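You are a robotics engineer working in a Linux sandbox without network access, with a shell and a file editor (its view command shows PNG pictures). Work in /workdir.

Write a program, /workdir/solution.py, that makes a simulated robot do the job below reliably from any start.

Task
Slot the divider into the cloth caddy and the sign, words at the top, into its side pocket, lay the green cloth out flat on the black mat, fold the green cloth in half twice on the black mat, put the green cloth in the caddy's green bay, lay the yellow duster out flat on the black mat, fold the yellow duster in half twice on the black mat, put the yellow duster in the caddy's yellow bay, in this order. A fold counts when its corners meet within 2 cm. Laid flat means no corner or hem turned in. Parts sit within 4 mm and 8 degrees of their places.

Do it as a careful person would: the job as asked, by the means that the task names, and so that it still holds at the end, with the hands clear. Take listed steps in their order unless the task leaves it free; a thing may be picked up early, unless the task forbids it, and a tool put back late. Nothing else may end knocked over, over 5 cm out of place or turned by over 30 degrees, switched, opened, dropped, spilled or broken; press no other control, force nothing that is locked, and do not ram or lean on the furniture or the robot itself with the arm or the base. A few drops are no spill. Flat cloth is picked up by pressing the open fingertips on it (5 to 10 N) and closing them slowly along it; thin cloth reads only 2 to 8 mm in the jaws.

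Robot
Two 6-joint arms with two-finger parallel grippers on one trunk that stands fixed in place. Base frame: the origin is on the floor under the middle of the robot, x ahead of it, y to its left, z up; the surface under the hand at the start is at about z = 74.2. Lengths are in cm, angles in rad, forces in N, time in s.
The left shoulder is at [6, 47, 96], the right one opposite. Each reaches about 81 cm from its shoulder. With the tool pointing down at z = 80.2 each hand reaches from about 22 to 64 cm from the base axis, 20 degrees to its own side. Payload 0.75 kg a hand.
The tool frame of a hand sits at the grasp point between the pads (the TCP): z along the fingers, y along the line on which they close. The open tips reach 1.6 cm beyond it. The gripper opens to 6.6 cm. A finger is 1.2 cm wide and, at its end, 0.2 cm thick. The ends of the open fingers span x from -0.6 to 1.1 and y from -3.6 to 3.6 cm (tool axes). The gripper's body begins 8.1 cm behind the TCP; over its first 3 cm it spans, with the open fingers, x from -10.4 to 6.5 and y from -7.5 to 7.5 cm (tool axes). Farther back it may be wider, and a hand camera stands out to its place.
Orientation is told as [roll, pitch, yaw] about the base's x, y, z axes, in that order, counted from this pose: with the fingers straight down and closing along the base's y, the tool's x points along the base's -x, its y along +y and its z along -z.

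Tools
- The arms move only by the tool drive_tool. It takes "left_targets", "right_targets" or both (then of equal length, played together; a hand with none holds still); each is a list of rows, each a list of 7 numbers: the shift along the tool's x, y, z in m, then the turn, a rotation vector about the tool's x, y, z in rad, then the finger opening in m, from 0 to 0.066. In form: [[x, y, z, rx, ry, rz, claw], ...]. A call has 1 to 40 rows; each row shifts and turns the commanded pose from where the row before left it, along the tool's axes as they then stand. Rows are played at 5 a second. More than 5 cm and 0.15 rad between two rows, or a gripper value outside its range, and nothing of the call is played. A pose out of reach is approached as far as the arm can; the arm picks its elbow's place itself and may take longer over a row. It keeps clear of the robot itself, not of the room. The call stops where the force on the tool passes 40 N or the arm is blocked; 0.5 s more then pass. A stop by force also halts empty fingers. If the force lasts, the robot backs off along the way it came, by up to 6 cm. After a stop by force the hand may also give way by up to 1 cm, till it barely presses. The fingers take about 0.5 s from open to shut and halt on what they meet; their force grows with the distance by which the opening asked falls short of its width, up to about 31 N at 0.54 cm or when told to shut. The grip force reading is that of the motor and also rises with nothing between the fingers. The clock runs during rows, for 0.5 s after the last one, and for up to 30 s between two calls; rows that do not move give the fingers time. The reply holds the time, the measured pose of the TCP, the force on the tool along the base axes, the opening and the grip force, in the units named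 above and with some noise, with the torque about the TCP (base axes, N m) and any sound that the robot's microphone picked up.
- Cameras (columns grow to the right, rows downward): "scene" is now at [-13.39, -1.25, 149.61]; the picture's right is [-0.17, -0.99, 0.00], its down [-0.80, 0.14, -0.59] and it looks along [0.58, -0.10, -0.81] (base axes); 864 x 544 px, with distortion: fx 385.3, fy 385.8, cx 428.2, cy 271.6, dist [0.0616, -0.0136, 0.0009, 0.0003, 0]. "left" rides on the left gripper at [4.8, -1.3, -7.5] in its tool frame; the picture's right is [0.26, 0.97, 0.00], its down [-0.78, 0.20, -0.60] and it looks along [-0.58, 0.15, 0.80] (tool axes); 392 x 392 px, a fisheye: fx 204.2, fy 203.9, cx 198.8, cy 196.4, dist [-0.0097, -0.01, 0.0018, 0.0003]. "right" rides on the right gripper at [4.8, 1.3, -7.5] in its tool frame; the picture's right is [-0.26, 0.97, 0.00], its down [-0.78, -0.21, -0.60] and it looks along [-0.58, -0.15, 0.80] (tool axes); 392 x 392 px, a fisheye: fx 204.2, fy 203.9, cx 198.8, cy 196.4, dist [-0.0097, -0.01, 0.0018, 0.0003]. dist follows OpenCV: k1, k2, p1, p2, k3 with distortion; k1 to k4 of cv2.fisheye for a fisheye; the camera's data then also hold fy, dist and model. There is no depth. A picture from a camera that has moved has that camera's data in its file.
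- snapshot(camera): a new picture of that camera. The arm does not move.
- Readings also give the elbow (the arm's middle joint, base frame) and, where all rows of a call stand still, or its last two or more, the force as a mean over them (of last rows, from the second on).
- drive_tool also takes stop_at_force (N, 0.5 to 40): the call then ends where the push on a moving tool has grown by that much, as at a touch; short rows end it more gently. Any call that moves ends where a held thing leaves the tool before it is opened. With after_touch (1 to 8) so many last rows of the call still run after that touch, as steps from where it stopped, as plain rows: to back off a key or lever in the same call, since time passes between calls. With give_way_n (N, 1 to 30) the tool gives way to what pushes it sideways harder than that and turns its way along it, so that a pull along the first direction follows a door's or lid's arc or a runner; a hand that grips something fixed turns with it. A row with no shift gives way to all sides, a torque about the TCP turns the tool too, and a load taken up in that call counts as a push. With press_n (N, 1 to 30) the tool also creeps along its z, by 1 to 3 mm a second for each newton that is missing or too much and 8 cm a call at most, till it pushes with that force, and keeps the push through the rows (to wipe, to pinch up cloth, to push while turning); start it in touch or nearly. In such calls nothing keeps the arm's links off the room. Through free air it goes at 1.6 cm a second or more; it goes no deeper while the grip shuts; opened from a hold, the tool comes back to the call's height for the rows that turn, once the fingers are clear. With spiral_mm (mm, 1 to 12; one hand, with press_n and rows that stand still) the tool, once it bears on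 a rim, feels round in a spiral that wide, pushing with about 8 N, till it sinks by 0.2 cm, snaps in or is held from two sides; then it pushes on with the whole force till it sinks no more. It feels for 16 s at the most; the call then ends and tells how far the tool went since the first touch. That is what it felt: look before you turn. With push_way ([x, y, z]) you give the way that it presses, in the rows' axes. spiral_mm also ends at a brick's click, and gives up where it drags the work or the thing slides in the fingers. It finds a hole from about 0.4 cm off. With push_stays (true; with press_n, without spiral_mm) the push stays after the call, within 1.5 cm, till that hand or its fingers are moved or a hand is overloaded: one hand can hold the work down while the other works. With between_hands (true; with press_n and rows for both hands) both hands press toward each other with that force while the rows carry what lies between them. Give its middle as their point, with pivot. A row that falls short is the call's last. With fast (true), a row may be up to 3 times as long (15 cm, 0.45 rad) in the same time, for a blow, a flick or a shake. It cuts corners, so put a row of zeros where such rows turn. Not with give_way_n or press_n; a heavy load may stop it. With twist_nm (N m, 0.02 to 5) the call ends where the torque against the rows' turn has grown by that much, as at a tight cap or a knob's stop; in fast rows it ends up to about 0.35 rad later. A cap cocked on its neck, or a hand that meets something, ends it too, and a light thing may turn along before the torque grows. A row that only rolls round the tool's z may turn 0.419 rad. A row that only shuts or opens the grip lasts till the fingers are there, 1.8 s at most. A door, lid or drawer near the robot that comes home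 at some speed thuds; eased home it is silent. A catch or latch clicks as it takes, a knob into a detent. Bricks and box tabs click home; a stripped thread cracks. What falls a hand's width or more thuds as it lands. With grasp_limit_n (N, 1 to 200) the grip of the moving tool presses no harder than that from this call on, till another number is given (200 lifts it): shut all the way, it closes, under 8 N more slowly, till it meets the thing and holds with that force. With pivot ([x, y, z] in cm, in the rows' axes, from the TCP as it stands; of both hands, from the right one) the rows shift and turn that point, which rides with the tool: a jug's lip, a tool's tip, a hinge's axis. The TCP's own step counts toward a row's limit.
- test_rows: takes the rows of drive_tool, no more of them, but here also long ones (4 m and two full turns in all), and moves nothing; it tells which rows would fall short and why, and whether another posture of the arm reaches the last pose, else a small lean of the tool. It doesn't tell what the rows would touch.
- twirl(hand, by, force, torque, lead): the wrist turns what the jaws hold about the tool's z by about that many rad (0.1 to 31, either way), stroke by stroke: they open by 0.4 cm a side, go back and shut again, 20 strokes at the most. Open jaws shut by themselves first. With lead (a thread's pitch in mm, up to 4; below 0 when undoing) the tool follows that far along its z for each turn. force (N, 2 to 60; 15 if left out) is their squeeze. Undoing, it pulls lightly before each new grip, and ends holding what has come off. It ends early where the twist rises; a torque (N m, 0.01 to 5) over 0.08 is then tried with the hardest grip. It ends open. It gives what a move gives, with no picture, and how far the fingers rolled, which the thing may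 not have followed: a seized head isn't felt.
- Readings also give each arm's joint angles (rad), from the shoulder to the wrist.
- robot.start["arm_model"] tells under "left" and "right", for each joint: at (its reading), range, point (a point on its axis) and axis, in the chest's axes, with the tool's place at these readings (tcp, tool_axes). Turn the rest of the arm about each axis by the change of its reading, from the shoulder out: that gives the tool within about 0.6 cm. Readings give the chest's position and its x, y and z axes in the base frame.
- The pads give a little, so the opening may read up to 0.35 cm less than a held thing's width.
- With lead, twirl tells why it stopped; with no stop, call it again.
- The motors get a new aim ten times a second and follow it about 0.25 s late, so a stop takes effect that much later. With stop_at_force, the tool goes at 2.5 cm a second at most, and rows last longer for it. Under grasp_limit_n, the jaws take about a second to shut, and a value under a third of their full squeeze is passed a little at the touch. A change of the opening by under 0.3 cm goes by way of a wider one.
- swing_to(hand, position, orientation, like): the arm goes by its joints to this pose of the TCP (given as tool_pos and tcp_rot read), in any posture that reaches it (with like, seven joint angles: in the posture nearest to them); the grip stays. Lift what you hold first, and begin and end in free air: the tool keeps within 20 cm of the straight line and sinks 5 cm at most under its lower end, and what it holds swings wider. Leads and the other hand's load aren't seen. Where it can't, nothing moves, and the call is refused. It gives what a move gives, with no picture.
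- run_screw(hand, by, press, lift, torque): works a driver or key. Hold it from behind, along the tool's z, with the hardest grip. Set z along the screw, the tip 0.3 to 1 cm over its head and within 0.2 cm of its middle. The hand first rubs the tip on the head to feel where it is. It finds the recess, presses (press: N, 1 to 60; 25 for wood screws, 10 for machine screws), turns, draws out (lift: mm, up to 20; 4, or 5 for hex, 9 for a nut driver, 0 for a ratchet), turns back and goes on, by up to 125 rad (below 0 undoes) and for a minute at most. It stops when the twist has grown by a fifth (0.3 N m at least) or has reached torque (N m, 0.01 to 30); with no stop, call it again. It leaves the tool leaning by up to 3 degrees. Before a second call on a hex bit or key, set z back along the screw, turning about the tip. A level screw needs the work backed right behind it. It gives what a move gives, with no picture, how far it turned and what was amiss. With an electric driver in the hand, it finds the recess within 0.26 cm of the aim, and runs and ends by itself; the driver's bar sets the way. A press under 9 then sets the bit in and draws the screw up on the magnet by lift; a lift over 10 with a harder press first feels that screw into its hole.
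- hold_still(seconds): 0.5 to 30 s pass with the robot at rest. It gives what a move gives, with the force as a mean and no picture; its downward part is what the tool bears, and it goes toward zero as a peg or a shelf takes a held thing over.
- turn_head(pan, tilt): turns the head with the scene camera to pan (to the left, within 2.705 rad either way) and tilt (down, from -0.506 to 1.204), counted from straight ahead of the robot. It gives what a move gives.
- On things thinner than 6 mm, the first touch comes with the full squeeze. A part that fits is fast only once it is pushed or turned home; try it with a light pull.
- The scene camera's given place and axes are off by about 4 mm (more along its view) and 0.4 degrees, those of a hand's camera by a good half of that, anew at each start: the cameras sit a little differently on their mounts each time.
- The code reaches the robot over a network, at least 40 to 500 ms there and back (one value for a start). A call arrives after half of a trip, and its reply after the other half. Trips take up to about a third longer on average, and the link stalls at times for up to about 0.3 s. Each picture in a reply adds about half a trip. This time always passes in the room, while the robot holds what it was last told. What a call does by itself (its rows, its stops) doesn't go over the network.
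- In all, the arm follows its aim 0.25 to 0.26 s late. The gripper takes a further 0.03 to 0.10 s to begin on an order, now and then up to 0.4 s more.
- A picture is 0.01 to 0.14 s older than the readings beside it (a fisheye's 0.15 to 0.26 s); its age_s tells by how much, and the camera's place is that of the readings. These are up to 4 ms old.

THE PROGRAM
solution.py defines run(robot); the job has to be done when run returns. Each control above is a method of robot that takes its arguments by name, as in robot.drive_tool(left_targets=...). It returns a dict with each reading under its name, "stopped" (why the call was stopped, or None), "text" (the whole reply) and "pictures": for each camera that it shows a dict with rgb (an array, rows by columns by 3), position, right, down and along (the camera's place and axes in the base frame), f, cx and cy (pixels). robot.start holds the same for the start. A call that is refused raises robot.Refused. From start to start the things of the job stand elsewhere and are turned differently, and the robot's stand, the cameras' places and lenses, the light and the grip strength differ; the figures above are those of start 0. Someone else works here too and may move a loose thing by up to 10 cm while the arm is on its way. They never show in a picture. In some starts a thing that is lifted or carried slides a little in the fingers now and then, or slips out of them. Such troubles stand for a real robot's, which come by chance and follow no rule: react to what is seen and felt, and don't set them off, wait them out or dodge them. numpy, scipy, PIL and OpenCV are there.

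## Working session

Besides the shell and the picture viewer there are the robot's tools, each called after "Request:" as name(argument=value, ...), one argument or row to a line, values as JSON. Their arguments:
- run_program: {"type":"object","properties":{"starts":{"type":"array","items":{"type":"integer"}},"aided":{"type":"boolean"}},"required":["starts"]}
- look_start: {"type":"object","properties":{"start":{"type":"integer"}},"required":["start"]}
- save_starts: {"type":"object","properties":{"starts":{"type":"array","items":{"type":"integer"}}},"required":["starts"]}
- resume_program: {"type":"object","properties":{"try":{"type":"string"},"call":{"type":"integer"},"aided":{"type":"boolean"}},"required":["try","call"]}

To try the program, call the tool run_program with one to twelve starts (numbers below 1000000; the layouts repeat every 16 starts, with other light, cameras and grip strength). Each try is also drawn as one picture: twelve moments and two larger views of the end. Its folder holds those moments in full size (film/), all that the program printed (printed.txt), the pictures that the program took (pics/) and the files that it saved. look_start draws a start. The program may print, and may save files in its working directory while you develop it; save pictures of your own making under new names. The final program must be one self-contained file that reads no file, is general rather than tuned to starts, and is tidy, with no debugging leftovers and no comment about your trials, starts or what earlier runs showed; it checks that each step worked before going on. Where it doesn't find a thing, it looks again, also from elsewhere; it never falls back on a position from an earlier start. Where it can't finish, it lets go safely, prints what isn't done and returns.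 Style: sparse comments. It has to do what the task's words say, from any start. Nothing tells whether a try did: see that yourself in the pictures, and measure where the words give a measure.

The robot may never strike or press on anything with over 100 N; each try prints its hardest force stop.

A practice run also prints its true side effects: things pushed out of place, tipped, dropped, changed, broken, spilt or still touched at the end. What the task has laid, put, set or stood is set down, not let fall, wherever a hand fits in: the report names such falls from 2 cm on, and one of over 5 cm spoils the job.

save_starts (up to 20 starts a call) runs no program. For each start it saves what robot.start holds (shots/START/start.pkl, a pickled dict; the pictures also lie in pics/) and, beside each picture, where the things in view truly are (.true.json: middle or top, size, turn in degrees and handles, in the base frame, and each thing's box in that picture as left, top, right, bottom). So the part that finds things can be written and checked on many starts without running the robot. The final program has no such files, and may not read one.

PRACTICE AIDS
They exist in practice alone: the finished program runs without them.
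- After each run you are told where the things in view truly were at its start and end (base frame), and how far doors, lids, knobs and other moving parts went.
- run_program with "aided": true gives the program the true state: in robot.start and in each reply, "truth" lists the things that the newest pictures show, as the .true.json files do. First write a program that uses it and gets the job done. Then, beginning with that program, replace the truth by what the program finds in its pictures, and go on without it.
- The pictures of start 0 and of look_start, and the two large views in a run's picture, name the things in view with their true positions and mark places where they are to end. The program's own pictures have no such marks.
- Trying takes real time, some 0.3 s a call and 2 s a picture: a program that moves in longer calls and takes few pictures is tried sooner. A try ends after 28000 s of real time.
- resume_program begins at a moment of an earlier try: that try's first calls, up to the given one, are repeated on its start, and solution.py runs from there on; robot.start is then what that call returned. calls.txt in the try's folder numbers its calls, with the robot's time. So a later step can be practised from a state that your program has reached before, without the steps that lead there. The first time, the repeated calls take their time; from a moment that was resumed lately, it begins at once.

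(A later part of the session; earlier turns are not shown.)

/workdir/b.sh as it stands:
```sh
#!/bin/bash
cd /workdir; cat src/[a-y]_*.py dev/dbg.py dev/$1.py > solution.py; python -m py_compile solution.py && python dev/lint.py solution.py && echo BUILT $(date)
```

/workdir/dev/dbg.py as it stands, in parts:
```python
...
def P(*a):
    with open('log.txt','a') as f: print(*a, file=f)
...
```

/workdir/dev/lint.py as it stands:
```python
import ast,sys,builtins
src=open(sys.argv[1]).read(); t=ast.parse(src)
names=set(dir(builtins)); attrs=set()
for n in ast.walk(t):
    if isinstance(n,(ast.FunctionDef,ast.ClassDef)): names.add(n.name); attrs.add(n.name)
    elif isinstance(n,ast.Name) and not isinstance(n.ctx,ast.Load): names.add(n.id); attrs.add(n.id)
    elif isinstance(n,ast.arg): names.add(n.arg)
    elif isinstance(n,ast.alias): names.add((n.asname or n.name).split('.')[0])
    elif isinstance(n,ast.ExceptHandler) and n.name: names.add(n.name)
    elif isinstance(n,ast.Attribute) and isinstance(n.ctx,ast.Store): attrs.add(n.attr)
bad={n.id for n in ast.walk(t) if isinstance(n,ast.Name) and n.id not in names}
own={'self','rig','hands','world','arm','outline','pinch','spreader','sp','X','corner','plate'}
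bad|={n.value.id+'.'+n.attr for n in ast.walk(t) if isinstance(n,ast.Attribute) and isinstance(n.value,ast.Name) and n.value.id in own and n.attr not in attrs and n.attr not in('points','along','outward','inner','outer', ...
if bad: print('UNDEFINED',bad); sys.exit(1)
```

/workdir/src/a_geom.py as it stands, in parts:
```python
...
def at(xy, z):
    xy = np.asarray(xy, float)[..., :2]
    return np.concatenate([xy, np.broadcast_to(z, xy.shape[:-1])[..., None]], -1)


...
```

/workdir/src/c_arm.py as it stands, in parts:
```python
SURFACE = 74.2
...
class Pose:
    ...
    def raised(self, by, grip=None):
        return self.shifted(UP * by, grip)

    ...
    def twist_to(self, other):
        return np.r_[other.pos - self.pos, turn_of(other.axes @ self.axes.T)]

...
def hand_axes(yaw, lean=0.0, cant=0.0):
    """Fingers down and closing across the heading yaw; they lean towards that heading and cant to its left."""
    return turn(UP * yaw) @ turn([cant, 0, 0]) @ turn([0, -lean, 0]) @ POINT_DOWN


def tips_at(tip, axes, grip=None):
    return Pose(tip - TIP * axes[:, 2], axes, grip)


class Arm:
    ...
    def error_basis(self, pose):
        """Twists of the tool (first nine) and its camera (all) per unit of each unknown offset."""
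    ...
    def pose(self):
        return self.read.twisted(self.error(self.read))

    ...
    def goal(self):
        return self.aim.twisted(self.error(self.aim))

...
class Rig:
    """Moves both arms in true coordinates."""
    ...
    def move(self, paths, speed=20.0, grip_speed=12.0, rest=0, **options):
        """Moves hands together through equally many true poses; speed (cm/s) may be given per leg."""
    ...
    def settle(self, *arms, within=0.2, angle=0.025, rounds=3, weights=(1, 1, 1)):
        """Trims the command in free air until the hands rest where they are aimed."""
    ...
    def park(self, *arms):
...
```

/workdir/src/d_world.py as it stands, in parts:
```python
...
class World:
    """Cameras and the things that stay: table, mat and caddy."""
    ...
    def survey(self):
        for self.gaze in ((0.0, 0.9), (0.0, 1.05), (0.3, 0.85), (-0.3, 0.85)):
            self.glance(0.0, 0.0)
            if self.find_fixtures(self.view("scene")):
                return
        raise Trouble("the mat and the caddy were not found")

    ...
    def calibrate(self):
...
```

View /workdir/v/a.png

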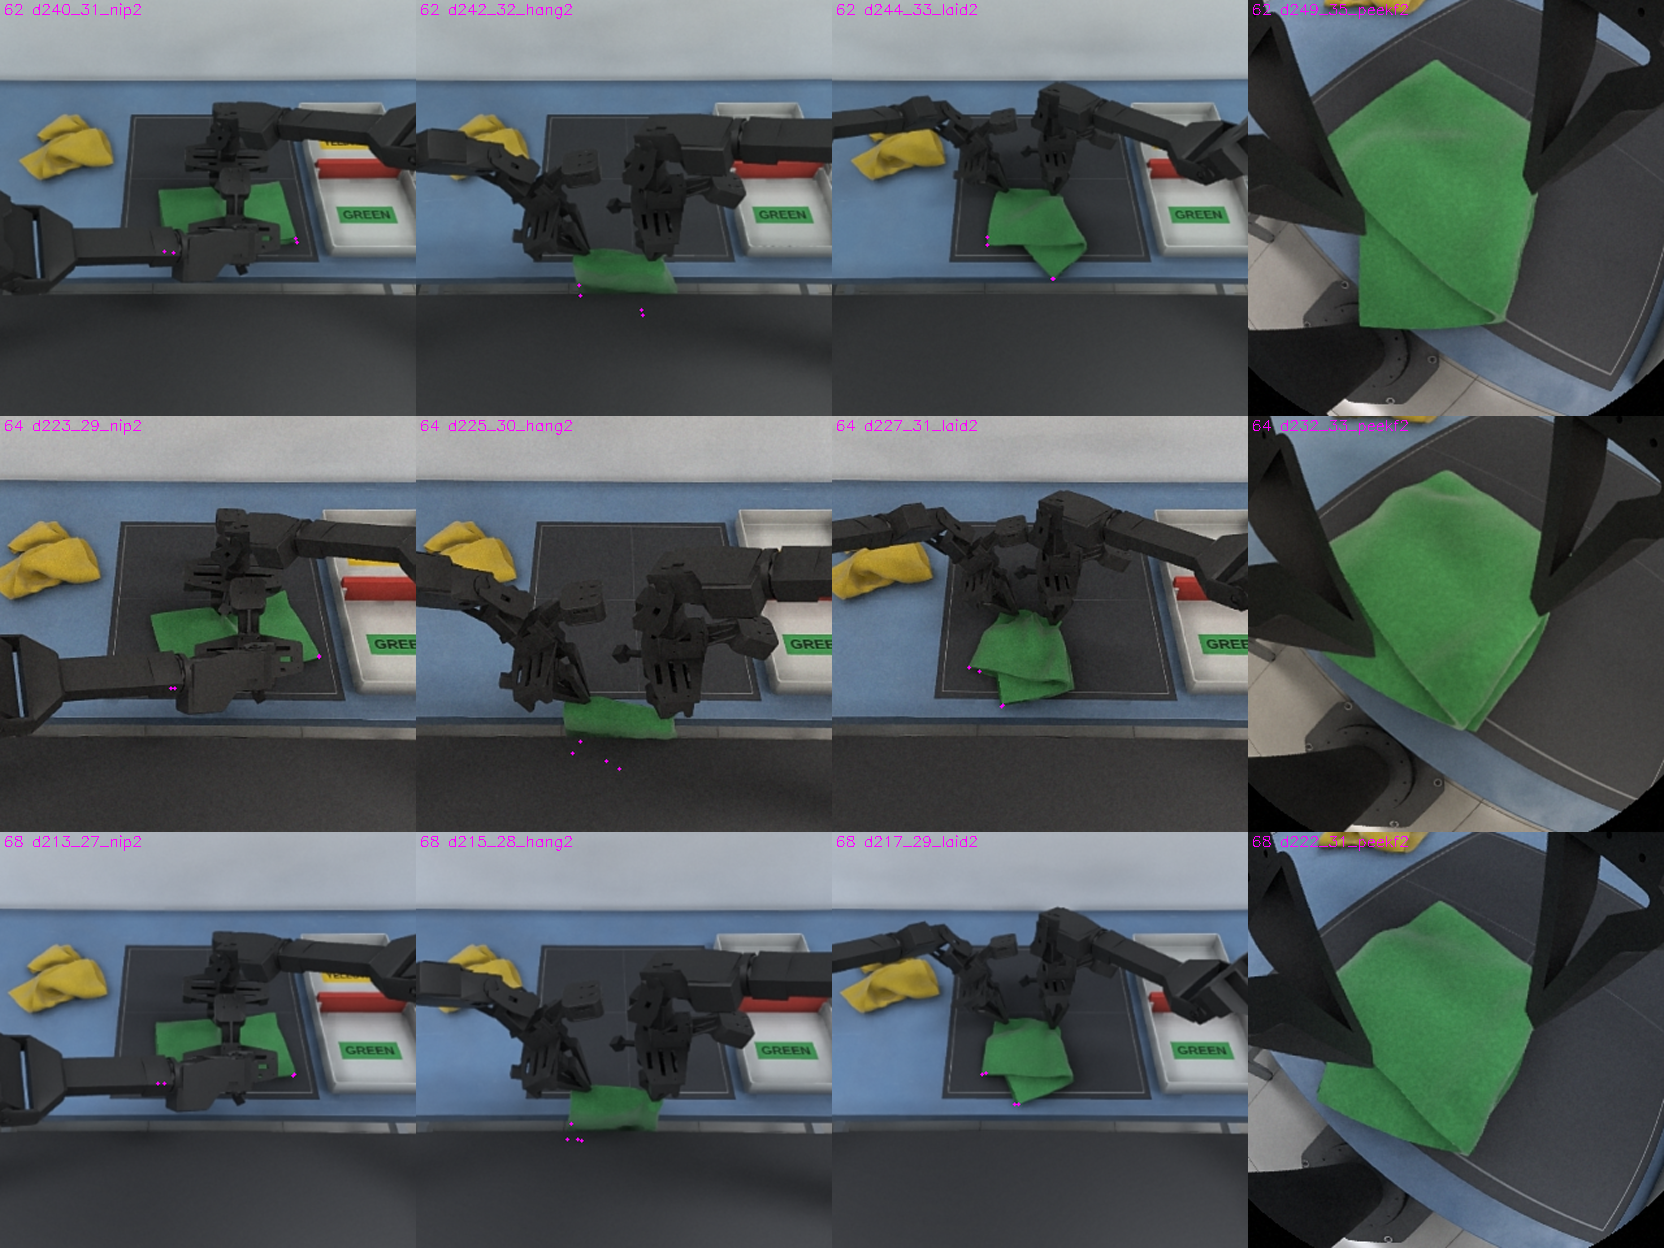

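```bash
cd /workdir; cat > dev/p_e.py <<'E'
@guarded
def run(robot):
    rig=Rig(robot); w=World(rig); rig.park(); w.survey(); w.calibrate(); L,R=rig.arms; D=[]
    def rec(a,tag):
        r=rig.reply; D.append(dict(arm=a.name,tag=tag,J=a.error_basis(a.read)[:,:6],d=a.read.twist_to(a.sent),f=a.force,tq=np.array(r[a.name+'_ft_torque']),lead=a.lead.copy(),trim=a.trim.copy(),aim=a.aim.twist_to(a.read),tip=a.pose.tip))
    for a,xy,yaw,lean in ((L,(33,5),0,0.1),(L,(33,-8),0,0.6),(L,(42,8),-1.57,0.1),(R,(33,-12),1.57,0.1),(R,(38,-6),0,0.0),(R,(58,-18),1.57,0.3),(R,(33,-4),0,0.6)):
        p=tips_at(at(xy,SURFACE),hand_axes(yaw,lean),4.0)
        rig.move({a:[a.goal.raised(3),p.raised(14),p.raised(1.3)]},20,rest=3); rig.settle(a); rec(a,'air')
        for z in (-0.3,-0.7,-1.1,-1.5):
            s=rig.move({a:p.raised(z)},4,rest=4); rec(a,z); P(a.name,xy,lean,z,a.pose.tip-p.tip,a.force,s)
            if s or a.force[2]>22: break
        rig.move({a:p.raised(14)},15)
        if a is L and xy[0]==42: rig.park(L)
    pickle.dump(D,open('D.pkl','wb')); rig.park()
E
./b.sh p_e
```

```text
BUILT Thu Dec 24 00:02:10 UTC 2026
```

```bash
cd /workdir; ls; wc -l src/*.py dev/*.py; cat dev/p_e.py; cat src/c_arm.py
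```

```text
__pycache__
b.sh
dev
pics
runs
shots
solution.py
src
start0
v
   106 src/a_geom.py
   130 src/b_edges.py
   311 src/c_arm.py
   247 src/d_world.py
   314 src/e_plates.py
    87 src/f_outline.py
   303 src/g_hands.py
   234 src/h_spread.py
   142 src/i_fold.py
   153 dev/dbg.py
    11 dev/e.py
     4 dev/ed.py
    14 dev/lint.py
    17 dev/looks.py
    12 dev/m.py
    30 dev/mock.py
    36 dev/p_calib.py
    30 dev/p_contact.py
    14 dev/p_e.py
     4 dev/p_h.py
    16 dev/p_look.py
     9 dev/p_plates.py
    10 dev/p_play.py
     5 dev/p_x.py
    18 dev/t1.py
    20 dev/t10.py
    16 dev/t11.py
    14 dev/t12.py
     9 dev/t2.py
    35 dev/t3.py
    45 dev/t4.py
    45 dev/t5.py
    54 dev/t6.py
    15 dev/t7.py
    17 dev/t8.py
    11 dev/t9.py
    15 dev/t_bar.py
    15 dev/t_bar2.py
     9 dev/t_edge.py
    18 dev/t_m.py
    19 dev/util.py
    67 dev/x.py
    36 dev/x2.py
   116 dev/x3.py
    74 dev/x4.py
  2907 total
@guarded
def run(robot):
    rig=Rig(robot); w=World(rig); rig.park(); w.survey(); w.calibrate(); L,R=rig.arms; D=[]
    def rec(a,tag):
        r=rig.reply; D.append(dict(arm=a.name,tag=tag,J=a.error_basis(a.read)[:,:6],d=a.read.twist_to(a.sent),f=a.force,tq=np.array(r[a.name+'_ft_torque']),lead=a.lead.copy(),trim=a.trim.copy(),aim=a.aim.twist_to(a.read),tip=a.pose.tip))
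    for a,xy,yaw,lean in ((L,(33,5),0,0.1),(L,(33,-8),0,0.6),(L,(42,8),-1.57,0.1),(R,(33,-12),1.57,0.1),(R,(38,-6),0,0.0),(R,(58,-18),1.57,0.3),(R,(33,-4),0,0.6)):
        p=tips_at(at(xy,SURFACE),hand_axes(yaw,lean),4.0)
        rig.move({a:[a.goal.raised(3),p.raised(14),p.raised(1.3)]},20,rest=3); rig.settle(a); rec(a,'air')
        for z in (-0.3,-0.7,-1.1,-1.5):
            s=rig.move({a:p.raised(z)},4,rest=4); rec(a,z); P(a.name,xy,lean,z,a.pose.tip-p.tip,a.force,s)
            if s or a.force[2]>22: break
        rig.move({a:p.raised(14)},15)
        if a is L and xy[0]==42: rig.park(L)
    pickle.dump(D,open('D.pkl','wb')); rig.park()


SURFACE = 74.2
TIP = 1.6
OPEN = 6.6
ROW_TIME = 0.2
TRIM_LIMIT = np.array([3.0] * 3 + [0.15] * 3)


class Pose:
    """A rigid frame; for a hand also the finger opening."""

    def __init__(self, pos, axes=np.eye(3), grip=None):
        self.pos, self.axes, self.grip = np.array(pos, float), np.array(axes, float), grip

    def __matmul__(self, other):
        if isinstance(other, Pose):
            return Pose(self.pos + self.axes @ other.pos, self.axes @ other.axes)
        return np.asarray(other, float) @ self.axes.T + self.pos

    def inverse(self):
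        return Pose(-self.pos @ self.axes, self.axes.T)

    def shifted(self, by, grip=None):
        return Pose(self.pos + by, self.axes, self.grip if grip is None else grip)

    def raised(self, by, grip=None):
        return self.shifted(UP * by, grip)

    def opened(self, grip):
        return Pose(self.pos, self.axes, grip)

    def twisted(self, twist):
        return Pose(self.pos + twist[:3], turn(twist[3:]) @ self.axes, self.grip)

    def twist_to(self, other):
        return np.r_[other.pos - self.pos, turn_of(other.axes @ self.axes.T)]

    @property
    def yaw(self):
        return angle_of(self.axes[:, 0])

    @property
    def facing(self):
        """Heading of a hand."""
        return angle_of(-left_of(self.axes[:, 1]))

    @property
    def tip(self):
        return self.pos + TIP * self.axes[:, 2]


def level(xy, z, yaw):
    return Pose(at(xy, z), turn(UP * yaw))


def hand_axes(yaw, lean=0.0, cant=0.0):
    """Fingers down and closing across the heading yaw; they lean towards that heading and cant to its left."""
    return turn(UP * yaw) @ turn([cant, 0, 0]) @ turn([0, -lean, 0]) @ POINT_DOWN


def tips_at(tip, axes, grip=None):
    return Pose(tip - TIP * axes[:, 2], axes, grip)


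class Arm:
    """One arm: its reach, its command, and how its true pose differs from the read one."""

    SPREAD = np.r_[[0.04] * 6, [0.5, 0.5, 0.15], [0.2] * 3, [0.004] * 3]
    LOOSENESS = np.diag([0.08] * 3 + [0.003] * 3) ** 2
    FRICTION = np.array([4.0, 10.0, 5.5, 1.0, 1.0, 5.0]) / 1000

    def __init__(self, name, start):
        self.name = name
        model = start["arm_model"][name]
        points = np.array(model["point"]) + start["chest position"]
        self.shoulder = points[1]
        self.side = np.sign(self.shoulder[1])
        self.upper, self.fore = norm(points[3] - points[1]), norm(points[5] - points[3])
        self.hand = norm(np.array(model["tcp"]) + start["chest position"] - points[5])
        self.information, self.evidence = np.diag(self.SPREAD ** -2), np.zeros(len(self.SPREAD))
        self.offsets = self.evidence.copy()
        self.update(start)
        self.aim = self.sent = self.read.opened(min(self.width, OPEN))
        self.trim, self.lead = np.zeros(6), np.zeros(6)

    def update(self, reply):
        axes = Rotation.from_euler("xyz", reply[self.name + "_tcp_rot"]).as_matrix() @ POINT_DOWN
        self.read = Pose(reply[self.name + "_tool_pos"], axes)
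        self.width = reply[self.name + "_grip_width"]
        self.force = np.array(reply.get(self.name + "_mean force", reply[self.name + "_force"]))

    def links(self, pose):
        wrist = pose.pos - self.hand * pose.axes[:, 2]
        span = wrist - self.shoulder
        out, far = unit(at(span, 0.0)), norm(span)
        rise = np.arcsin(span[2] / far) + np.arccos(
            np.clip((self.upper ** 2 + far ** 2 - self.fore ** 2) / (2 * self.upper * far), -1, 1))
        return out, rise, self.shoulder + self.upper * (np.cos(rise) * out + np.sin(rise) * UP), wrist

    def roll(self, pose):
        """Angle of the last joint."""
        _, _, elbow, wrist = self.links(pose)
        hinge = unit(np.cross(wrist - elbow, pose.axes[:, 2]))
        return float(np.arctan2(hinge @ pose.axes[:, 0], hinge @ pose.axes[:, 1]))

    def slack(self, pose):
        """How far, in cm, the pose lies inside the arm's comfortable range."""
        out, rise, elbow, wrist = self.links(pose)
        fore, z = unit(wrist - elbow), pose.axes[:, 2]
        bend, hinge = np.arccos(np.clip(fore @ z, -1, 1)), unit(np.cross(fore, z))
        span = norm(wrist - self.shoulder)
        return float(min(self.upper + self.fore - 0.6 - span, span - 16, 12 * (rise - 0.19), 12 * (bend - 0.25),
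                         12 * (2.1 - bend), 8 * (2.8 - abs(self.roll(pose))), 8 * (hinge @ np.cross(UP, out) - 0.2)))

    def error_basis(self, pose):
        """Twists of the tool (first nine) and its camera (all) per unit of each unknown offset."""
        out, _, elbow, wrist = self.links(pose)
        across, fore, z = np.cross(UP, out), unit(wrist - elbow), pose.axes[:, 2]
        joints = ((UP, self.shoulder), (across, self.shoulder), (across, elbow), (fore, wrist),
                  (unit(np.cross(fore, z)), wrist), (z, wrist))
        lens = pose @ [4.8, -1.3 * self.side, -7.5]
        turns = [np.r_[np.cross(a, pose.pos - p), a] for a, p in joints + tuple((a, lens) for a in pose.axes.T)]
        shifts = [np.r_[a, 0, 0, 0] for a in (*np.eye(3), *pose.axes.T)]
        return np.array(turns[:6] + shifts + turns[6:]).T

    def error(self, read):
        return self.error_basis(read)[:, :9] @ self.offsets[:9]

    def learn(self, twist, covariance):
        basis, weight = self.error_basis(self.read), np.linalg.inv(covariance + self.LOOSENESS)
        self.information = self.information + basis.T @ weight @ basis
        self.evidence = self.evidence + basis.T @ weight @ twist
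        self.offsets = np.linalg.solve(self.information, self.evidence)

    def to_read(self, pose):
        guess = pose.twisted(-self.error(pose))
        return pose.twisted(-self.error(guess))

    @property
    def pose(self):
        return self.read.twisted(self.error(self.read))

    @property
    def goal(self):
        return self.aim.twisted(self.error(self.aim))

    def reaches(self, *poses, slack=0.0):
        error = self.error(poses[0]) if self.slack(poses[0]) > -6 else np.zeros(6)
        return all(self.slack(p.twisted(-error)) >= slack for p in poses)

    def reaching(self, tip, yaw, lean=0.0, cant=0.0, grip=None, slack=0.5):
        """Pose with the fingertips at tip, leaning and canted as little more than asked as the reach allows."""
        low = tip[2] < SURFACE + 5
        options = [(abs(l - lean) + 1.6 * abs(c - cant) + (l - lean) ** 2, l, c)
                   for l in lean + np.arange(-0.5, 1.3, 0.05) for c in cant + np.arange(-0.7, 0.75, 0.1)
                   if np.hypot(l, c) < (0.7 if low else 1.35)]
        error, best = self.error(tips_at(tip, hand_axes(yaw, lean, cant))), (-np.inf, None)
        for _, l, c in sorted(options):
            pose = tips_at(tip, hand_axes(yaw, l, c), grip)
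            room = self.slack(pose.twisted(-error))
            if room >= slack:
                return pose
            best = max(best, (room, pose), key=lambda b: b[0])
        return best[1]

    def bearing(self, point):
        return angle_of(np.asarray(point)[:2] - self.shoulder[:2])

    def between(self, a, b, share):
        """Pose on the way from a to b, turning the way that the last joint allows."""
        turning = wrap(angle_of(b.axes[:, 1]) - angle_of(a.axes[:, 1]))
        if abs(turning) > 1.0 and min(-a.axes[2, 2], -b.axes[2, 2]) > 0.4:
            expected = self.roll(a) - self.roll(b) + wrap(self.bearing(b.pos) - self.bearing(a.pos))
            turning = expected + wrap(turning - expected)
        rest = turn_of(turn(-UP * turning) @ b.axes @ a.axes.T)
        return Pose(a.pos + share * (b.pos - a.pos), turn(UP * turning * share) @ turn(rest * share) @ a.axes,
                    a.grip + share * (b.grip - a.grip)), abs(turning) + norm(rest)

    def overcome(self, twist, pose):
        """Leads each joint's command by its friction, the way that it is to move."""
        jacobian = self.error_basis(pose)[:, :6]
        step = np.linalg.solve(jacobian, twist)
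        self.lead = np.clip(self.lead + 5 * np.sign(step) * np.maximum(np.abs(step) - 3e-4, 0), -self.FRICTION, self.FRICTION)
        return jacobian @ self.lead

    def row_to(self, pose):
        command = pose.twisted(self.trim + self.overcome(self.aim.twist_to(pose), pose))
        shift, spin = (command.pos - self.sent.pos) @ self.sent.axes, turn_of(self.sent.axes.T @ command.axes)
        shift, spin = shift * min(1.0, 4.95 / max(norm(shift), 1e-9)), spin * min(1.0, 0.148 / max(norm(spin), 1e-9))
        self.aim, self.sent = pose, self.sent @ Pose(shift, turn(spin))
        return [float(v) for v in (*(shift / 100), *spin, np.clip(pose.grip, 0, OPEN) / 100)]

    def resume(self, sent):
        self.sent, self.aim = sent, self.read.opened(self.aim.grip)

    def body(self, grip):
        """Points on the outside of the hand, in the tool's frame."""
        fingers = [[x, side * (grip / 2 + y), z] for side in (-1, 1) for z, wide, thick in
                   ((TIP, 0.6, 0.2), (0, 0.8, 1.0), (-1.5, 1.0, 1.8), (-3, 1.3, 3.2), (-4.5, 1.8, 4.2), (-6.5, 2.0, 4.2))
                   for x in (-wide, wide) for y in (0, thick)]
        rail = [[x, y, z] for x in (-3.5, 3.5) for y in np.linspace(-7.5, 7.5, 7) for z in (-8.1, -11.5)]
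        camera = [[x, y - 1.3 * self.side, z] for x in (3.5, 6.5) for y in (-1.4, 1.4) for z in (-6.4, -9)]
        bracket = [[x, y, z] for x in (-7, -10.6) for y in (-3, 0, 3) for z in (-8.1, -11, -14)]
        wrist = [[x, y, z] for x in (-3, 3) for y in (-3.5, 3.5) for z in (-15, -19, -23)]
        return np.array(fingers + rail + camera + bracket + wrist)


class Rig:
    """Moves both arms in true coordinates."""

    def __init__(self, robot):
        self.robot = robot
        self.left, self.right = Arm("left", robot.start), Arm("right", robot.start)
        self.arms = (self.left, self.right)
        self.reply = robot.start

    def other(self, arm):
        return self.right if arm is self.left else self.left

    def note(self, reply):
        self.reply = reply
        for arm in self.arms:
            arm.update(reply)

    def play(self, paths, **options):
        """Plays lists of read poses as rows; gives the reason if it was stopped."""
        first, count, skip = 0, max(len(p) for p in paths.values()), 0
        while first < count:
            rows, trails = {}, {}
            for arm, path in paths.items():
                rows[arm.name + "_targets"], trails[arm] = [], [(arm.sent, arm.aim)]
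                for pose in path[first:first + 40]:
                    rows[arm.name + "_targets"].append(arm.row_to(pose))
                    trails[arm].append((arm.sent, arm.aim))
            self.note(self.robot.drive_tool(**rows, **options))
            stopped, played = self.reply["stopped"], min(count - first, 40)
            short = re.findall(r"(\w+) hand out of reach.*?row (\d+)", self.reply["text"])
            ends = re.findall(r"row (\d+)", stopped or "")[:1] or [number for _, number in short]
            row = min([played] + [max(int(number), 1) for number in ends])
            for arm, trail in trails.items():
                arm.sent, arm.aim = trail[row]
                if stopped and "row's line" in stopped:
                    way = unit(arm.sent.pos - trail[row - 1][0].pos)
                    arm.resume(arm.sent.shifted(way * ((arm.read.pos - arm.sent.pos) @ way)))
                elif stopped or arm.name in dict(short):
                    arm.resume(arm.read)
                elif "press_n" in options:
                    way = arm.sent.axes @ options["push_way"]
                    arm.resume(arm.sent.shifted(way * ((arm.read.pos - arm.sent.pos) @ way + 0.4)))
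            if stopped:
                return stopped
            # a row that falls short ends the call; the rest of the way is taken up a little farther on
            skip += row < played
            first = min(first + row + skip, count - 1) if row < played else first + row
        return None

    def press(self, paths, force, **options):
        """Plays the paths while the hands press down."""
        way = unit(sum(-UP @ arm.sent.axes for arm in paths))
        return self.play(paths, press_n=force, push_way=[float(v) for v in way], **options)

    def move(self, paths, speed=20.0, grip_speed=12.0, rest=0, **options):
        """Moves hands together through equally many true poses; speed (cm/s) may be given per leg."""
        paths = {arm: [p] if isinstance(p, Pose) else list(p) for arm, p in paths.items()}
        legs = max(len(p) for p in paths.values())
        steps = {arm: [arm.aim] for arm in paths}
        for leg, pace in enumerate(np.broadcast_to(speed, legs)):
            ends, count = {}, 1
            for arm, path in paths.items():
                a, b = steps[arm][-1], arm.to_read(path[min(leg, len(path) - 1)])
                ends[arm] = a, b.opened(a.grip if b.grip is None else b.grip)
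                count = max(count, norm(b.pos - a.pos) / (pace * ROW_TIME), arm.between(*ends[arm], 0)[1] / 0.13,
                            abs(ends[arm][1].grip - a.grip) / (grip_speed * ROW_TIME))
            count = int(np.ceil(count))
            for arm, (a, b) in ends.items():
                steps[arm] += [arm.between(a, b, k / count)[0] for k in range(1, count + 1)]
        return self.play({arm: s[1:] + [s[-1]] * rest for arm, s in steps.items()}, **options)

    def settle(self, *arms, within=0.2, angle=0.025, rounds=3, weights=(1, 1, 1)):
        """Trims the command in free air until the hands rest where they are aimed."""
        for _ in range(rounds):
            paths = {}
            for arm in arms:
                miss = arm.read.twist_to(arm.aim)
                if norm(miss[:3] * weights) > within or norm(miss[3:]) > angle:
                    miss *= min(0.8, 1.5 / max(norm(miss[:3]), 1e-6), 0.1 / max(norm(miss[3:]), 1e-6))
                    arm.trim = np.clip(arm.trim + miss, -TRIM_LIMIT, TRIM_LIMIT)
                    arm.overcome(miss, arm.aim)
                    paths[arm] = [arm.aim] * 2
            if not paths or self.play(paths):
                break

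    def grip(self, openings, speed=12.0, rest=1, **options):
        count = max(int(np.ceil(abs(o - arm.aim.grip) / (speed * ROW_TIME))) for arm, o in openings.items())
        return self.play({arm: [arm.aim.opened(g) for g in np.r_[np.linspace(arm.aim.grip, o, count + 1)[1:], [o] * rest]]
                          for arm, o in openings.items()}, **options)

    def parked(self, arm):
        return Pose(at(arm.shoulder + [21, -3 * arm.side, 0], SURFACE + 28), hand_axes(0.0), OPEN)

    def park(self, *arms):
        paths = {}
        for arm in arms or self.arms:
            here, home = arm.goal, self.parked(arm)
            if norm(here.pos - home.pos) > 3:
                inward = unit(at(arm.shoulder - here.pos, 0.0))
                rise = max(SURFACE + 16 - here.pos[2], 0.0)
                paths[arm] = [here.raised(rise / 2), here.shifted(UP * rise + inward * rise / 3), home]
        if paths:
            self.move(paths, 22)
```

Request:
run_program(
  starts=[62],
  aided=true,
)

```text
start 62: the program ran to its end; ended at 141 s after 81 calls; force stops 0; side effects: none; picture: runs/037_start62/film.png
truly, at the start (base frame, cm): red divider middle [54.3, -2.1, 76.7], turned -76.0 degrees; white sign middle [47.5, -6.7, 77.7], turned -93.0 degrees; green cloth middle [37.2, 26.4, 76.9], its own corners [[41.3, 34.3, 74.6], [34.1, 28.4, 74.3], [31.5, 18.8, 74.3], [39.6, 36.3, 78.5]], 18% lying open; black mat top [47.7, -6.5, 74.2], turned -90.0 degrees; caddy's green bay top [38.4, -36.0, 74.4], turned -90.0 degrees; yellow duster middle [56.7, 24.0, 75.5], its own corners [[58.2, 31.0, 74.1], [60.7, 19.9, 74.1], [59.5, 19.0, 77.2], [52.8, 35.1, 74.2]], 31% lying open; caddy's yellow bay top [57.6, -36.0, 74.4], turned -90.0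 degrees
truly, at the end (base frame, cm): red divider middle [54.3, -2.1, 76.7], turned -76.0 degrees; white sign middle [47.5, -6.7, 77.7], turned -93.0 degrees; green cloth middle [37.2, 26.4, 76.9], its own corners [[41.3, 34.3, 74.6], [34.1, 28.4, 74.3], [31.5, 18.8, 74.3], [39.6, 36.3, 78.5]], 18% lying open; black mat top [47.7, -6.5, 74.2], turned -90.0 degrees; caddy's green bay top [38.4, -36.0, 74.4], turned -90.0 degrees; yellow duster middle [56.7, 24.0, 75.5], its own corners [[58.2, 31.0, 74.1], [60.7, 19.9, 74.1], [59.5, 19.0, 77.2], [52.8, 35.1, 74.2]], 31% lying open; caddy's yellow bay top [57.6, -36.0, 74.4], turned -90.0 degrees; cloth caddy middle [48.0, -37.0, 76.0], turned -90.0 degrees
```

```bash
cd /workdir; cat runs/037_start62/printed.txt; ls runs/037_start62; cat src/g_hands.py
```

```text
D.pkl
calls.txt
film
film.png
log.txt
pics
printed.txt
solution.py


BITE = 2.7
PINCH_OPENING = 4.5
HOVER = 5.0
LEANS = (0.1, 0.0, 0.2, -0.1, 0.3, -0.2, 0.4, -0.3, 0.5, -0.4, 0.6, -0.5)
DECK, DECK_SIZE = Pose([0, 0, 60]), (31, 80, 62)
HAND_BLOCKS = (((0, 0, -0.7), (2.4, 8, 4.6)), ((0, 0, -5.5), (4, 12.9, 5.2)), ((0, 0, -9.8), (7, 15, 3.4)),
               ((-6.8, 0, -11), (7.6, 6, 5.9)), ((5, 0, -7.7), (3, 5.4, 2.6)), ((0, 0, -17), (6, 7, 12)))


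class Mishap(Exception):
    """The cloth slipped, or was not where it had been seen."""


class Pinch:
    """A place for the open fingertips; the hand's picture is checked within radius of point."""

    def __init__(self, arm, pose, point, radius, along=None, cost=0.0):
        self.arm, self.pose, self.point, self.radius, self.along, self.cost = arm, pose, point, radius, along, cost
        self.outer, self.offset, self.bite = 0.0, 0.0, BITE


def gap(*hands):
    """Clearance between two hands, each given as its arm and pose."""
    return min(box_distance(pose @ arm.body(pose.grip), other @ Pose(centre), size)
               for (arm, pose), (_, other) in (hands, hands[::-1]) for centre, size in HAND_BLOCKS)


def cant_towards(direction, facing, cant):
    return cant * np.sign(direction @ left_of(heading(facing)))


class Hands:
    """Seeing, pinching, carrying and letting go of cloth."""

    def __init__(self, world):
        self.world, self.rig = world, world.rig
        self.held, self.missed = {}, []

    def seen(self, view, colour, plan, z):
        return sample(cloth_share(view, colour), view.project(at(plan.xy, z)), np.nan)

    def outline(self, colour, height=0.15):
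        """The cloth as the head sees it, or None."""
        world, plan = self.world, self.world.plan
        view = world.overview()
        world.track_caddy(view)
        label = plan.fill(rectangle(world.bay(colour), LABEL_SIZE, 0.8))
        mask = (self.seen(view, colour, plan, SURFACE + height) > 0.45) & ~label
        for blob in blobs(morph(mask, cv2.MORPH_CLOSE, 1), 700):
            if world.table[blob].mean() > 0.4:
                return Outline(plan, ndi.binary_fill_holes(blob), SURFACE + height)
        return None

    def look(self, colour, height=0.15):
        self.stand_by()
        outline = self.outline(colour, height)
        if outline is None and not self.held:
            self.rig.park()
            for pan, tilt in ((0.0, 0.0), (0.45, 0.0), (-0.45, 0.0), (0.0, 0.25)):
                self.world.glance(pan, tilt)
                outline = outline or self.outline(colour, height)
            self.world.glance(0.0, 0.0)
        DBG_look(self, colour, outline)
        if outline is None:
            raise Mishap("the cloth is not in sight")
        return outline

    def room(self, arm, pose):
        """Clearance of a hand from the caddy, what stands in it, the wall and the robot."""
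        world, points = self.world, pose @ arm.body(pose.grip)
        plates = [plate.distance(points, world.caddy @ plate.seat) for plate in world.fitted]
        return min(plates + [world.caddy_gap(points), world.mat.pos[0] + 30 - points[:, 0].max(), box_distance(points, DECK, DECK_SIZE)])

    def fitting(self, arm, tip, yaw, opening, cant=0.0, leans=LEANS):
        """Poses with the open fingertips at tip that the arm reaches and has room for."""
        other, fingers = self.rig.other(arm), tip + np.outer(np.linspace(-0.5, 0.5, 7) * opening, at(left_of(heading(yaw)), 0.0))
        if self.world.caddy_gap(fingers) < 0.8:
            return
        for lean in leans:
            pose = tips_at(tip, hand_axes(yaw, lean, cant), opening)
            if arm.reaches(pose.raised(-0.7), pose, slack=0.4) and arm.reaches(pose.raised(HOVER + 1)) and self.room(arm, pose) > 0.8:
                if other not in self.held or gap((arm, pose), (other, other.goal.opened(0.0))) > 3.0:
                    yield abs(lean - 0.05) + 0.1 * abs(arm.roll(pose)), pose

    def edge_pinches(self, arm, outline, corner, ahead, offsets=(1.5, 2.2, 3.0, 4.0, 5.0)):
        """Ways of pinching an edge beside a corner with one fingertip on the cloth, the best first."""
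        along = corner.ahead if ahead else corner.behind
        found = []
        for skew in (0, 0.2, -0.2, 0.4, -0.4):
            across = heading(angle_of(along) + skew + (np.pi / 2 if ahead else -np.pi / 2))
            for offset in offsets:
                rim = outline.rim(corner.xy + offset * along, across)
                if rim is not None and outline.inside(rim + BITE * across) > 1.0:
                    break
            else:
                continue
            tip = at(rim + (BITE - PINCH_OPENING / 2) * across, SURFACE)
            if box_distance(tip[None], self.world.caddy, TRAY_SIZE) < 0 or tip[0] < self.world.edge + 2:
                continue
            extra = 2 * abs(skew) + 0.3 * abs(offset - offsets[0]) + sum(norm(rim - spot) < 3 for spot in self.missed)
            for flip in (0, np.pi):
                for cost, pose in islice(self.fitting(arm, tip, angle_of(along) + skew + flip, PINCH_OPENING), 4):
                    pinch = Pinch(arm, pose, rim, 5.5, heading(angle_of(along) + skew), cost + extra + 0.1 * flip)
                    pinch.outer, pinch.offset = -np.sign(across @ pose.axes[:2, 1]), offset
                    found.append(pinch)
        return sorted(found, key=lambda p: p.cost)

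    def ridge_pinches(self, arm, tip, along, radius, opening=4.0, leans=LEANS, flips=(0, np.pi)):
        """Ways of raising a ridge that runs through tip, with both fingertips on the cloth, the best first."""
        found = [Pinch(arm, pose, tip[:2], radius, along, cost + 0.1 * flip) for flip in flips
                 for cost, pose in islice(self.fitting(arm, tip, angle_of(along) + flip, opening, leans=leans), 5)]
        return sorted(found, key=lambda p: p.cost)

    @staticmethod
    def together(first, second, least=3.5):
        pairs = sorted(product(first[:12], second[:12]), key=lambda p: p[0].cost + p[1].cost)
        return next((list(pair) for pair in pairs if gap(*((p.arm, p.pose) for p in pair)) > least), None)

    def hover(self, poses, height=SURFACE + 12):
        """Brings hands to poses by a way above the things on the table."""
        paths = {}
        for arm, pose in poses.items():
            here = arm.goal
            far = norm((here.pos - pose.pos)[:2]) > 3 or abs(wrap(here.facing - pose.facing)) > 0.5
            away = here.raised(far * max(height - here.tip[2], 0), arm.aim.grip)
            above = (pose.raised(far * max(z - pose.tip[2], 0)) for z in height - np.arange(8))
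            paths[arm] = [away if arm.reaches(away) else arm.reaching(away.tip, away.facing, grip=away.grip),
                          next(filter(arm.reaches, above), pose), pose]
        self.carry(paths, 24, rest=1)

    def locate(self, pinch, outline, colour):
        """How far the hand's picture puts the cloth from where it is expected."""
        arm, point = pinch.arm, pinch.point
        view = self.world.close_up(arm, learn=False)
        own = view.tool.twist_to(arm.pose) * [1, 1, 0, 0, 0, 1]
        if not pinch.radius:
            return own
        other = self.rig.other(arm)
        body = other.pose @ other.body(other.width)
        body = body[(body - view.pos) @ view.axes[:, 2] > 1]
        if len(body) > 2:
            cv2.fillConvexPoly(view.classes, cv2.convexHull(view.project(body).astype(np.int32)), 0)
        patch = Plan(point - pinch.radius, point + pinch.radius, 0.2 + pinch.radius / 100)
        share = self.seen(view, colour, patch, outline.z)
        known = np.isfinite(share) & (np.linalg.norm(patch.xy - point, axis=-1) < pinch.radius)
        known &= np.abs(outline.inside(patch.xy)) < (5.5 if pinch.radius < 6 else 2.0)
        if known.sum() < 200:
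            return own
        shift = np.zeros(2)
        for step, count in ((0.3, 8), (0.06, 4)):
            shifts = shift + step * np.array(list(product(range(-count, count + 1), repeat=2)))
            expected = np.clip(0.5 + 3 * outline.inside(patch.xy[known] - shifts[:, None]), 0, 1)
            misfit = np.abs(expected - share[known]).mean(1) + 0.008 * (shifts ** 2).sum(1)
            shift = shifts[misfit.argmin()]
        P('   locate', arm.name, shift, own[:2], view.fitted, round(misfit.min(), 3), known.sum()); DBG_aim(view, point, outline, shift)
        if misfit.min() > 0.2 or norm(shift) > (2.6 if pinch.radius < 6 and misfit.min() < 0.12 else 1.8):
            self.missed.append(point)
            raise Mishap("the cloth is not where it was seen")
        return own + np.r_[shift, 0, 0, 0, 0]

    def reach_for(self, pinches, outline, colour, within):
        """Brings the open fingertips onto the cloth."""
        self.hover({p.arm: p.pose.raised(HOVER) for p in pinches})
        for p in pinches:
            p.pose = p.pose.twisted(self.locate(p, outline, colour))
        self.carry({p.arm: p.pose.raised(1.3) for p in pinches}, 10, rest=1)
        self.rig.settle(*(p.arm for p in pinches), within=within, angle=within / 8, rounds=int(0.45 / within), weights=(1, 1, 0.4))
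        self.carry({p.arm: p.pose.raised(-0.4) for p in pinches}, 4)

    def rub(self, arms, openings, force, shifts=None):
        """Presses the fingertips down while they open or close."""
        rows = {}
        for arm in arms:
            aim, way = arm.aim, np.zeros(3) if shifts is None else shifts[arm]
            # the slight sway keeps the rows at their pace
            rows[arm] = [aim.shifted(aim.axes[:, 0] * 0.012 * (k % 2) + way * (grip - openings[0]), grip) for k, grip in enumerate(openings)]
        return self.rig.press(rows, force)

    def nip(self, pinches, force, rows=9):
        opening = pinches[0].pose.grip
        return self.rub([p.arm for p in pinches], np.r_[[opening] * int(2 + force // 4), np.linspace(opening, 0, rows + 1)[1:], 0, 0], force)

    def take(self, pinches, outline, colour, within=0.2, force=6.5):
        self.reach_for(pinches, outline, colour, within)
        self.grasped(pinches, self.nip(pinches, force))

    def grasped(self, pinches, stopped):
        for p in pinches:
            P('   pinched', p.arm.name, p.arm.width, 'at', p.point, p.arm.pose.tip - p.pose.tip, ROBOT[0].time)
            self.held[p.arm] = p
        self.missed += [p.point for p in pinches]
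        self.check(stopped)
        self.carry({p.arm: p.arm.pose.raised(2.5, 0.0) for p in pinches}, 8)
        self.missed = []

    def check(self, stopped):
        lost = [arm for arm in self.held if arm.width < 0.05 or "left the tool" in (stopped or "") and f"({arm.name} hand)" in stopped]
        for arm in lost:
            del self.held[arm]
        if lost or stopped:
            raise Mishap("the cloth slipped" if lost else stopped)

    def carry(self, paths, speed, **options):
        self.check(self.rig.move(paths, speed, **options))

    def insist(self, paths, speed, **options):
        """A motion that is taken up again after a stop."""
        for _ in range(3):
            if not self.rig.move(paths, speed, **options):
                break

    def let_go(self, *arms):
        """Sets pinched edges down: the inner fingertip stays while the outer one strokes the hem out."""
        if not arms:
            return
        self.rig.move({arm: arm.goal.raised(SURFACE + 0.1 + 0.3 * arm.width - arm.goal.tip[2]) for arm in arms}, 8, stop_at_force=18)
        paths = {}
        for arm in arms:
            here, pinch = arm.goal, self.held.pop(arm)
            opening = pinch.bite + 0.8
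            opened = here.shifted((unit(at(here.axes[:, 1], 0.0)) * pinch.outer + UP * abs(here.axes[2, 1])) * opening / 2, opening)
            paths[arm] = [opened, opened.raised(2.5), opened.raised(5.0, 6.0)]
        self.insist(paths, 10, grip_speed=4.5)

    def stroke(self, pinches, outline, colour):
        """Smooths corners: the inner fingertip holds the cloth while the outer one slides out over the corner."""
        arms = [p.arm for p in pinches]
        self.reach_for(pinches, outline, colour, 0.3)
        self.rub(arms, np.r_[0.6, 0.6, np.linspace(0.6, 6.2, 9), 6.2], X.iron, {p.arm: at(p.along, 0.0) / 2 for p in pinches})
        self.insist({arm: arm.goal.raised(4.0) for arm in arms}, 10)

    def lift_free(self):
        paths = {arm: [arm.goal.raised(0.5, max(arm.aim.grip, 3.0)), arm.goal.raised(max(SURFACE + 8 - arm.goal.tip[2], 0.5), PINCH_OPENING)]
                 for arm in self.rig.arms if arm not in self.held}
        if paths:
            self.insist(paths, 10)

    def recover(self):
        """Sets down on the mat whatever is still held."""
        mat = self.world.mat.pos
        self.lift_free()
        for attempt in range(2):
            try:
                self.stand_by()
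                paths = {}
                for arm in self.held:
                    here, end = arm.goal, mat[:2] + (4, arm.side * (12 if len(self.held) > 1 else 3))
                    if here.tip[2] > SURFACE + 3.5 or box_distance(here.tip[None], self.world.mat, (*MAT_SIZE, 9)) > 0:
                        paths[arm] = [arm.reaching(at(xy, z), here.facing, 0.1, grip=0.0) for xy, z in
                                      ((here.tip, max(here.tip[2], SURFACE + 18)), (end - (12, 0), SURFACE + 22), (end, SURFACE + 2))]
                if paths:
                    self.carry(paths, 15)
                break
            except Mishap:
                continue
        self.let_go(*self.held)

    def stand_by(self):
        """Takes the free hands out of the head's view of the mat."""
        poses = {}
        for arm in self.rig.arms:
            pose = tips_at(np.array([self.world.mat.pos[0] - 11, arm.side * 36, SURFACE + 19]), hand_axes(-arm.side * 1.0), PINCH_OPENING)
            if arm not in self.held and norm(arm.goal.pos - pose.pos) > 3:
                poses[arm] = pose
        if poses:
            self.hover(poses)

    def pair(self, middle, span, facings, angle=np.pi / 2, cant=0.0):
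        """Poses of both hands holding a line; cant turns the fingers towards the robot."""
        reach, poses = at(heading(angle), 0.0) * span / 2, []
        for arm, facing in zip(self.rig.arms, facings):
            lean = (0.15 + max(24 - span, 0) * 0.045) * np.cos(facing - angle - (arm.side + 1) * np.pi / 2)
            poses.append(arm.reaching(middle + arm.side * reach, facing, lean, cant_towards(-heading(0.0), facing, cant), 0.0, 1.3))
        return poses

    def both(self, pairs, speed, **options):
        self.carry(dict(zip(self.rig.arms, zip(*pairs))), speed, **options)

    def span(self):
        return norm(self.rig.left.pose.tip - self.rig.right.pose.tip)

    def hang(self, middle, span):
        """Lifts what both hands hold and brings it across in front of the robot; gives the hands' headings."""
        arms = self.rig.arms
        a, b = (arm.goal.tip for arm in arms)
        start, angle = (a + b) / 2, angle_of(a - b)
        facings, turns = np.array([arm.goal.facing for arm in arms]), np.zeros(2)
        for k, arm in enumerate(arms):
            # each hand turns its part of the cloth towards the other hand, the way that its last joint allows
            end = wrap(facings[k] - arm.side * np.pi / 2 - angle_of(self.held[arm].along) - arm.bearing(middle))
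            turns[k] = end - wrap(facings[k] - arm.bearing(arm.goal.pos)) + arm.bearing(middle) - arm.bearing(arm.goal.pos)
        self.both([self.pair(at(start + (middle - start) * share, start[2] + (middle[2] - start[2]) * rise), span,
                             facings + turns * share, angle + wrap(np.pi / 2 - angle) * share)
                   for share, rise in ((0.05, 0.3), (0.2, 0.6), (0.5, 0.85), (0.8, 0.97), (1, 1))], 18, rest=1)
        return facings + turns

    def over_edge(self, length, end, height):
        """Way (x, z, share of the cant) that draws a hanging cloth over the table's edge, which combs it straight."""
        edge, low = self.world.edge, max(0.45 * length, 6.5)
        return [(x, SURFACE + z, cant) for x, z, cant in (
            (edge - 3.5, length + 3, 0.5), (edge - 3.5, low, 1), (edge + 4, 0.6 * low, 1), (end - 4, height + 1, 1), (end, height, 1))]
```

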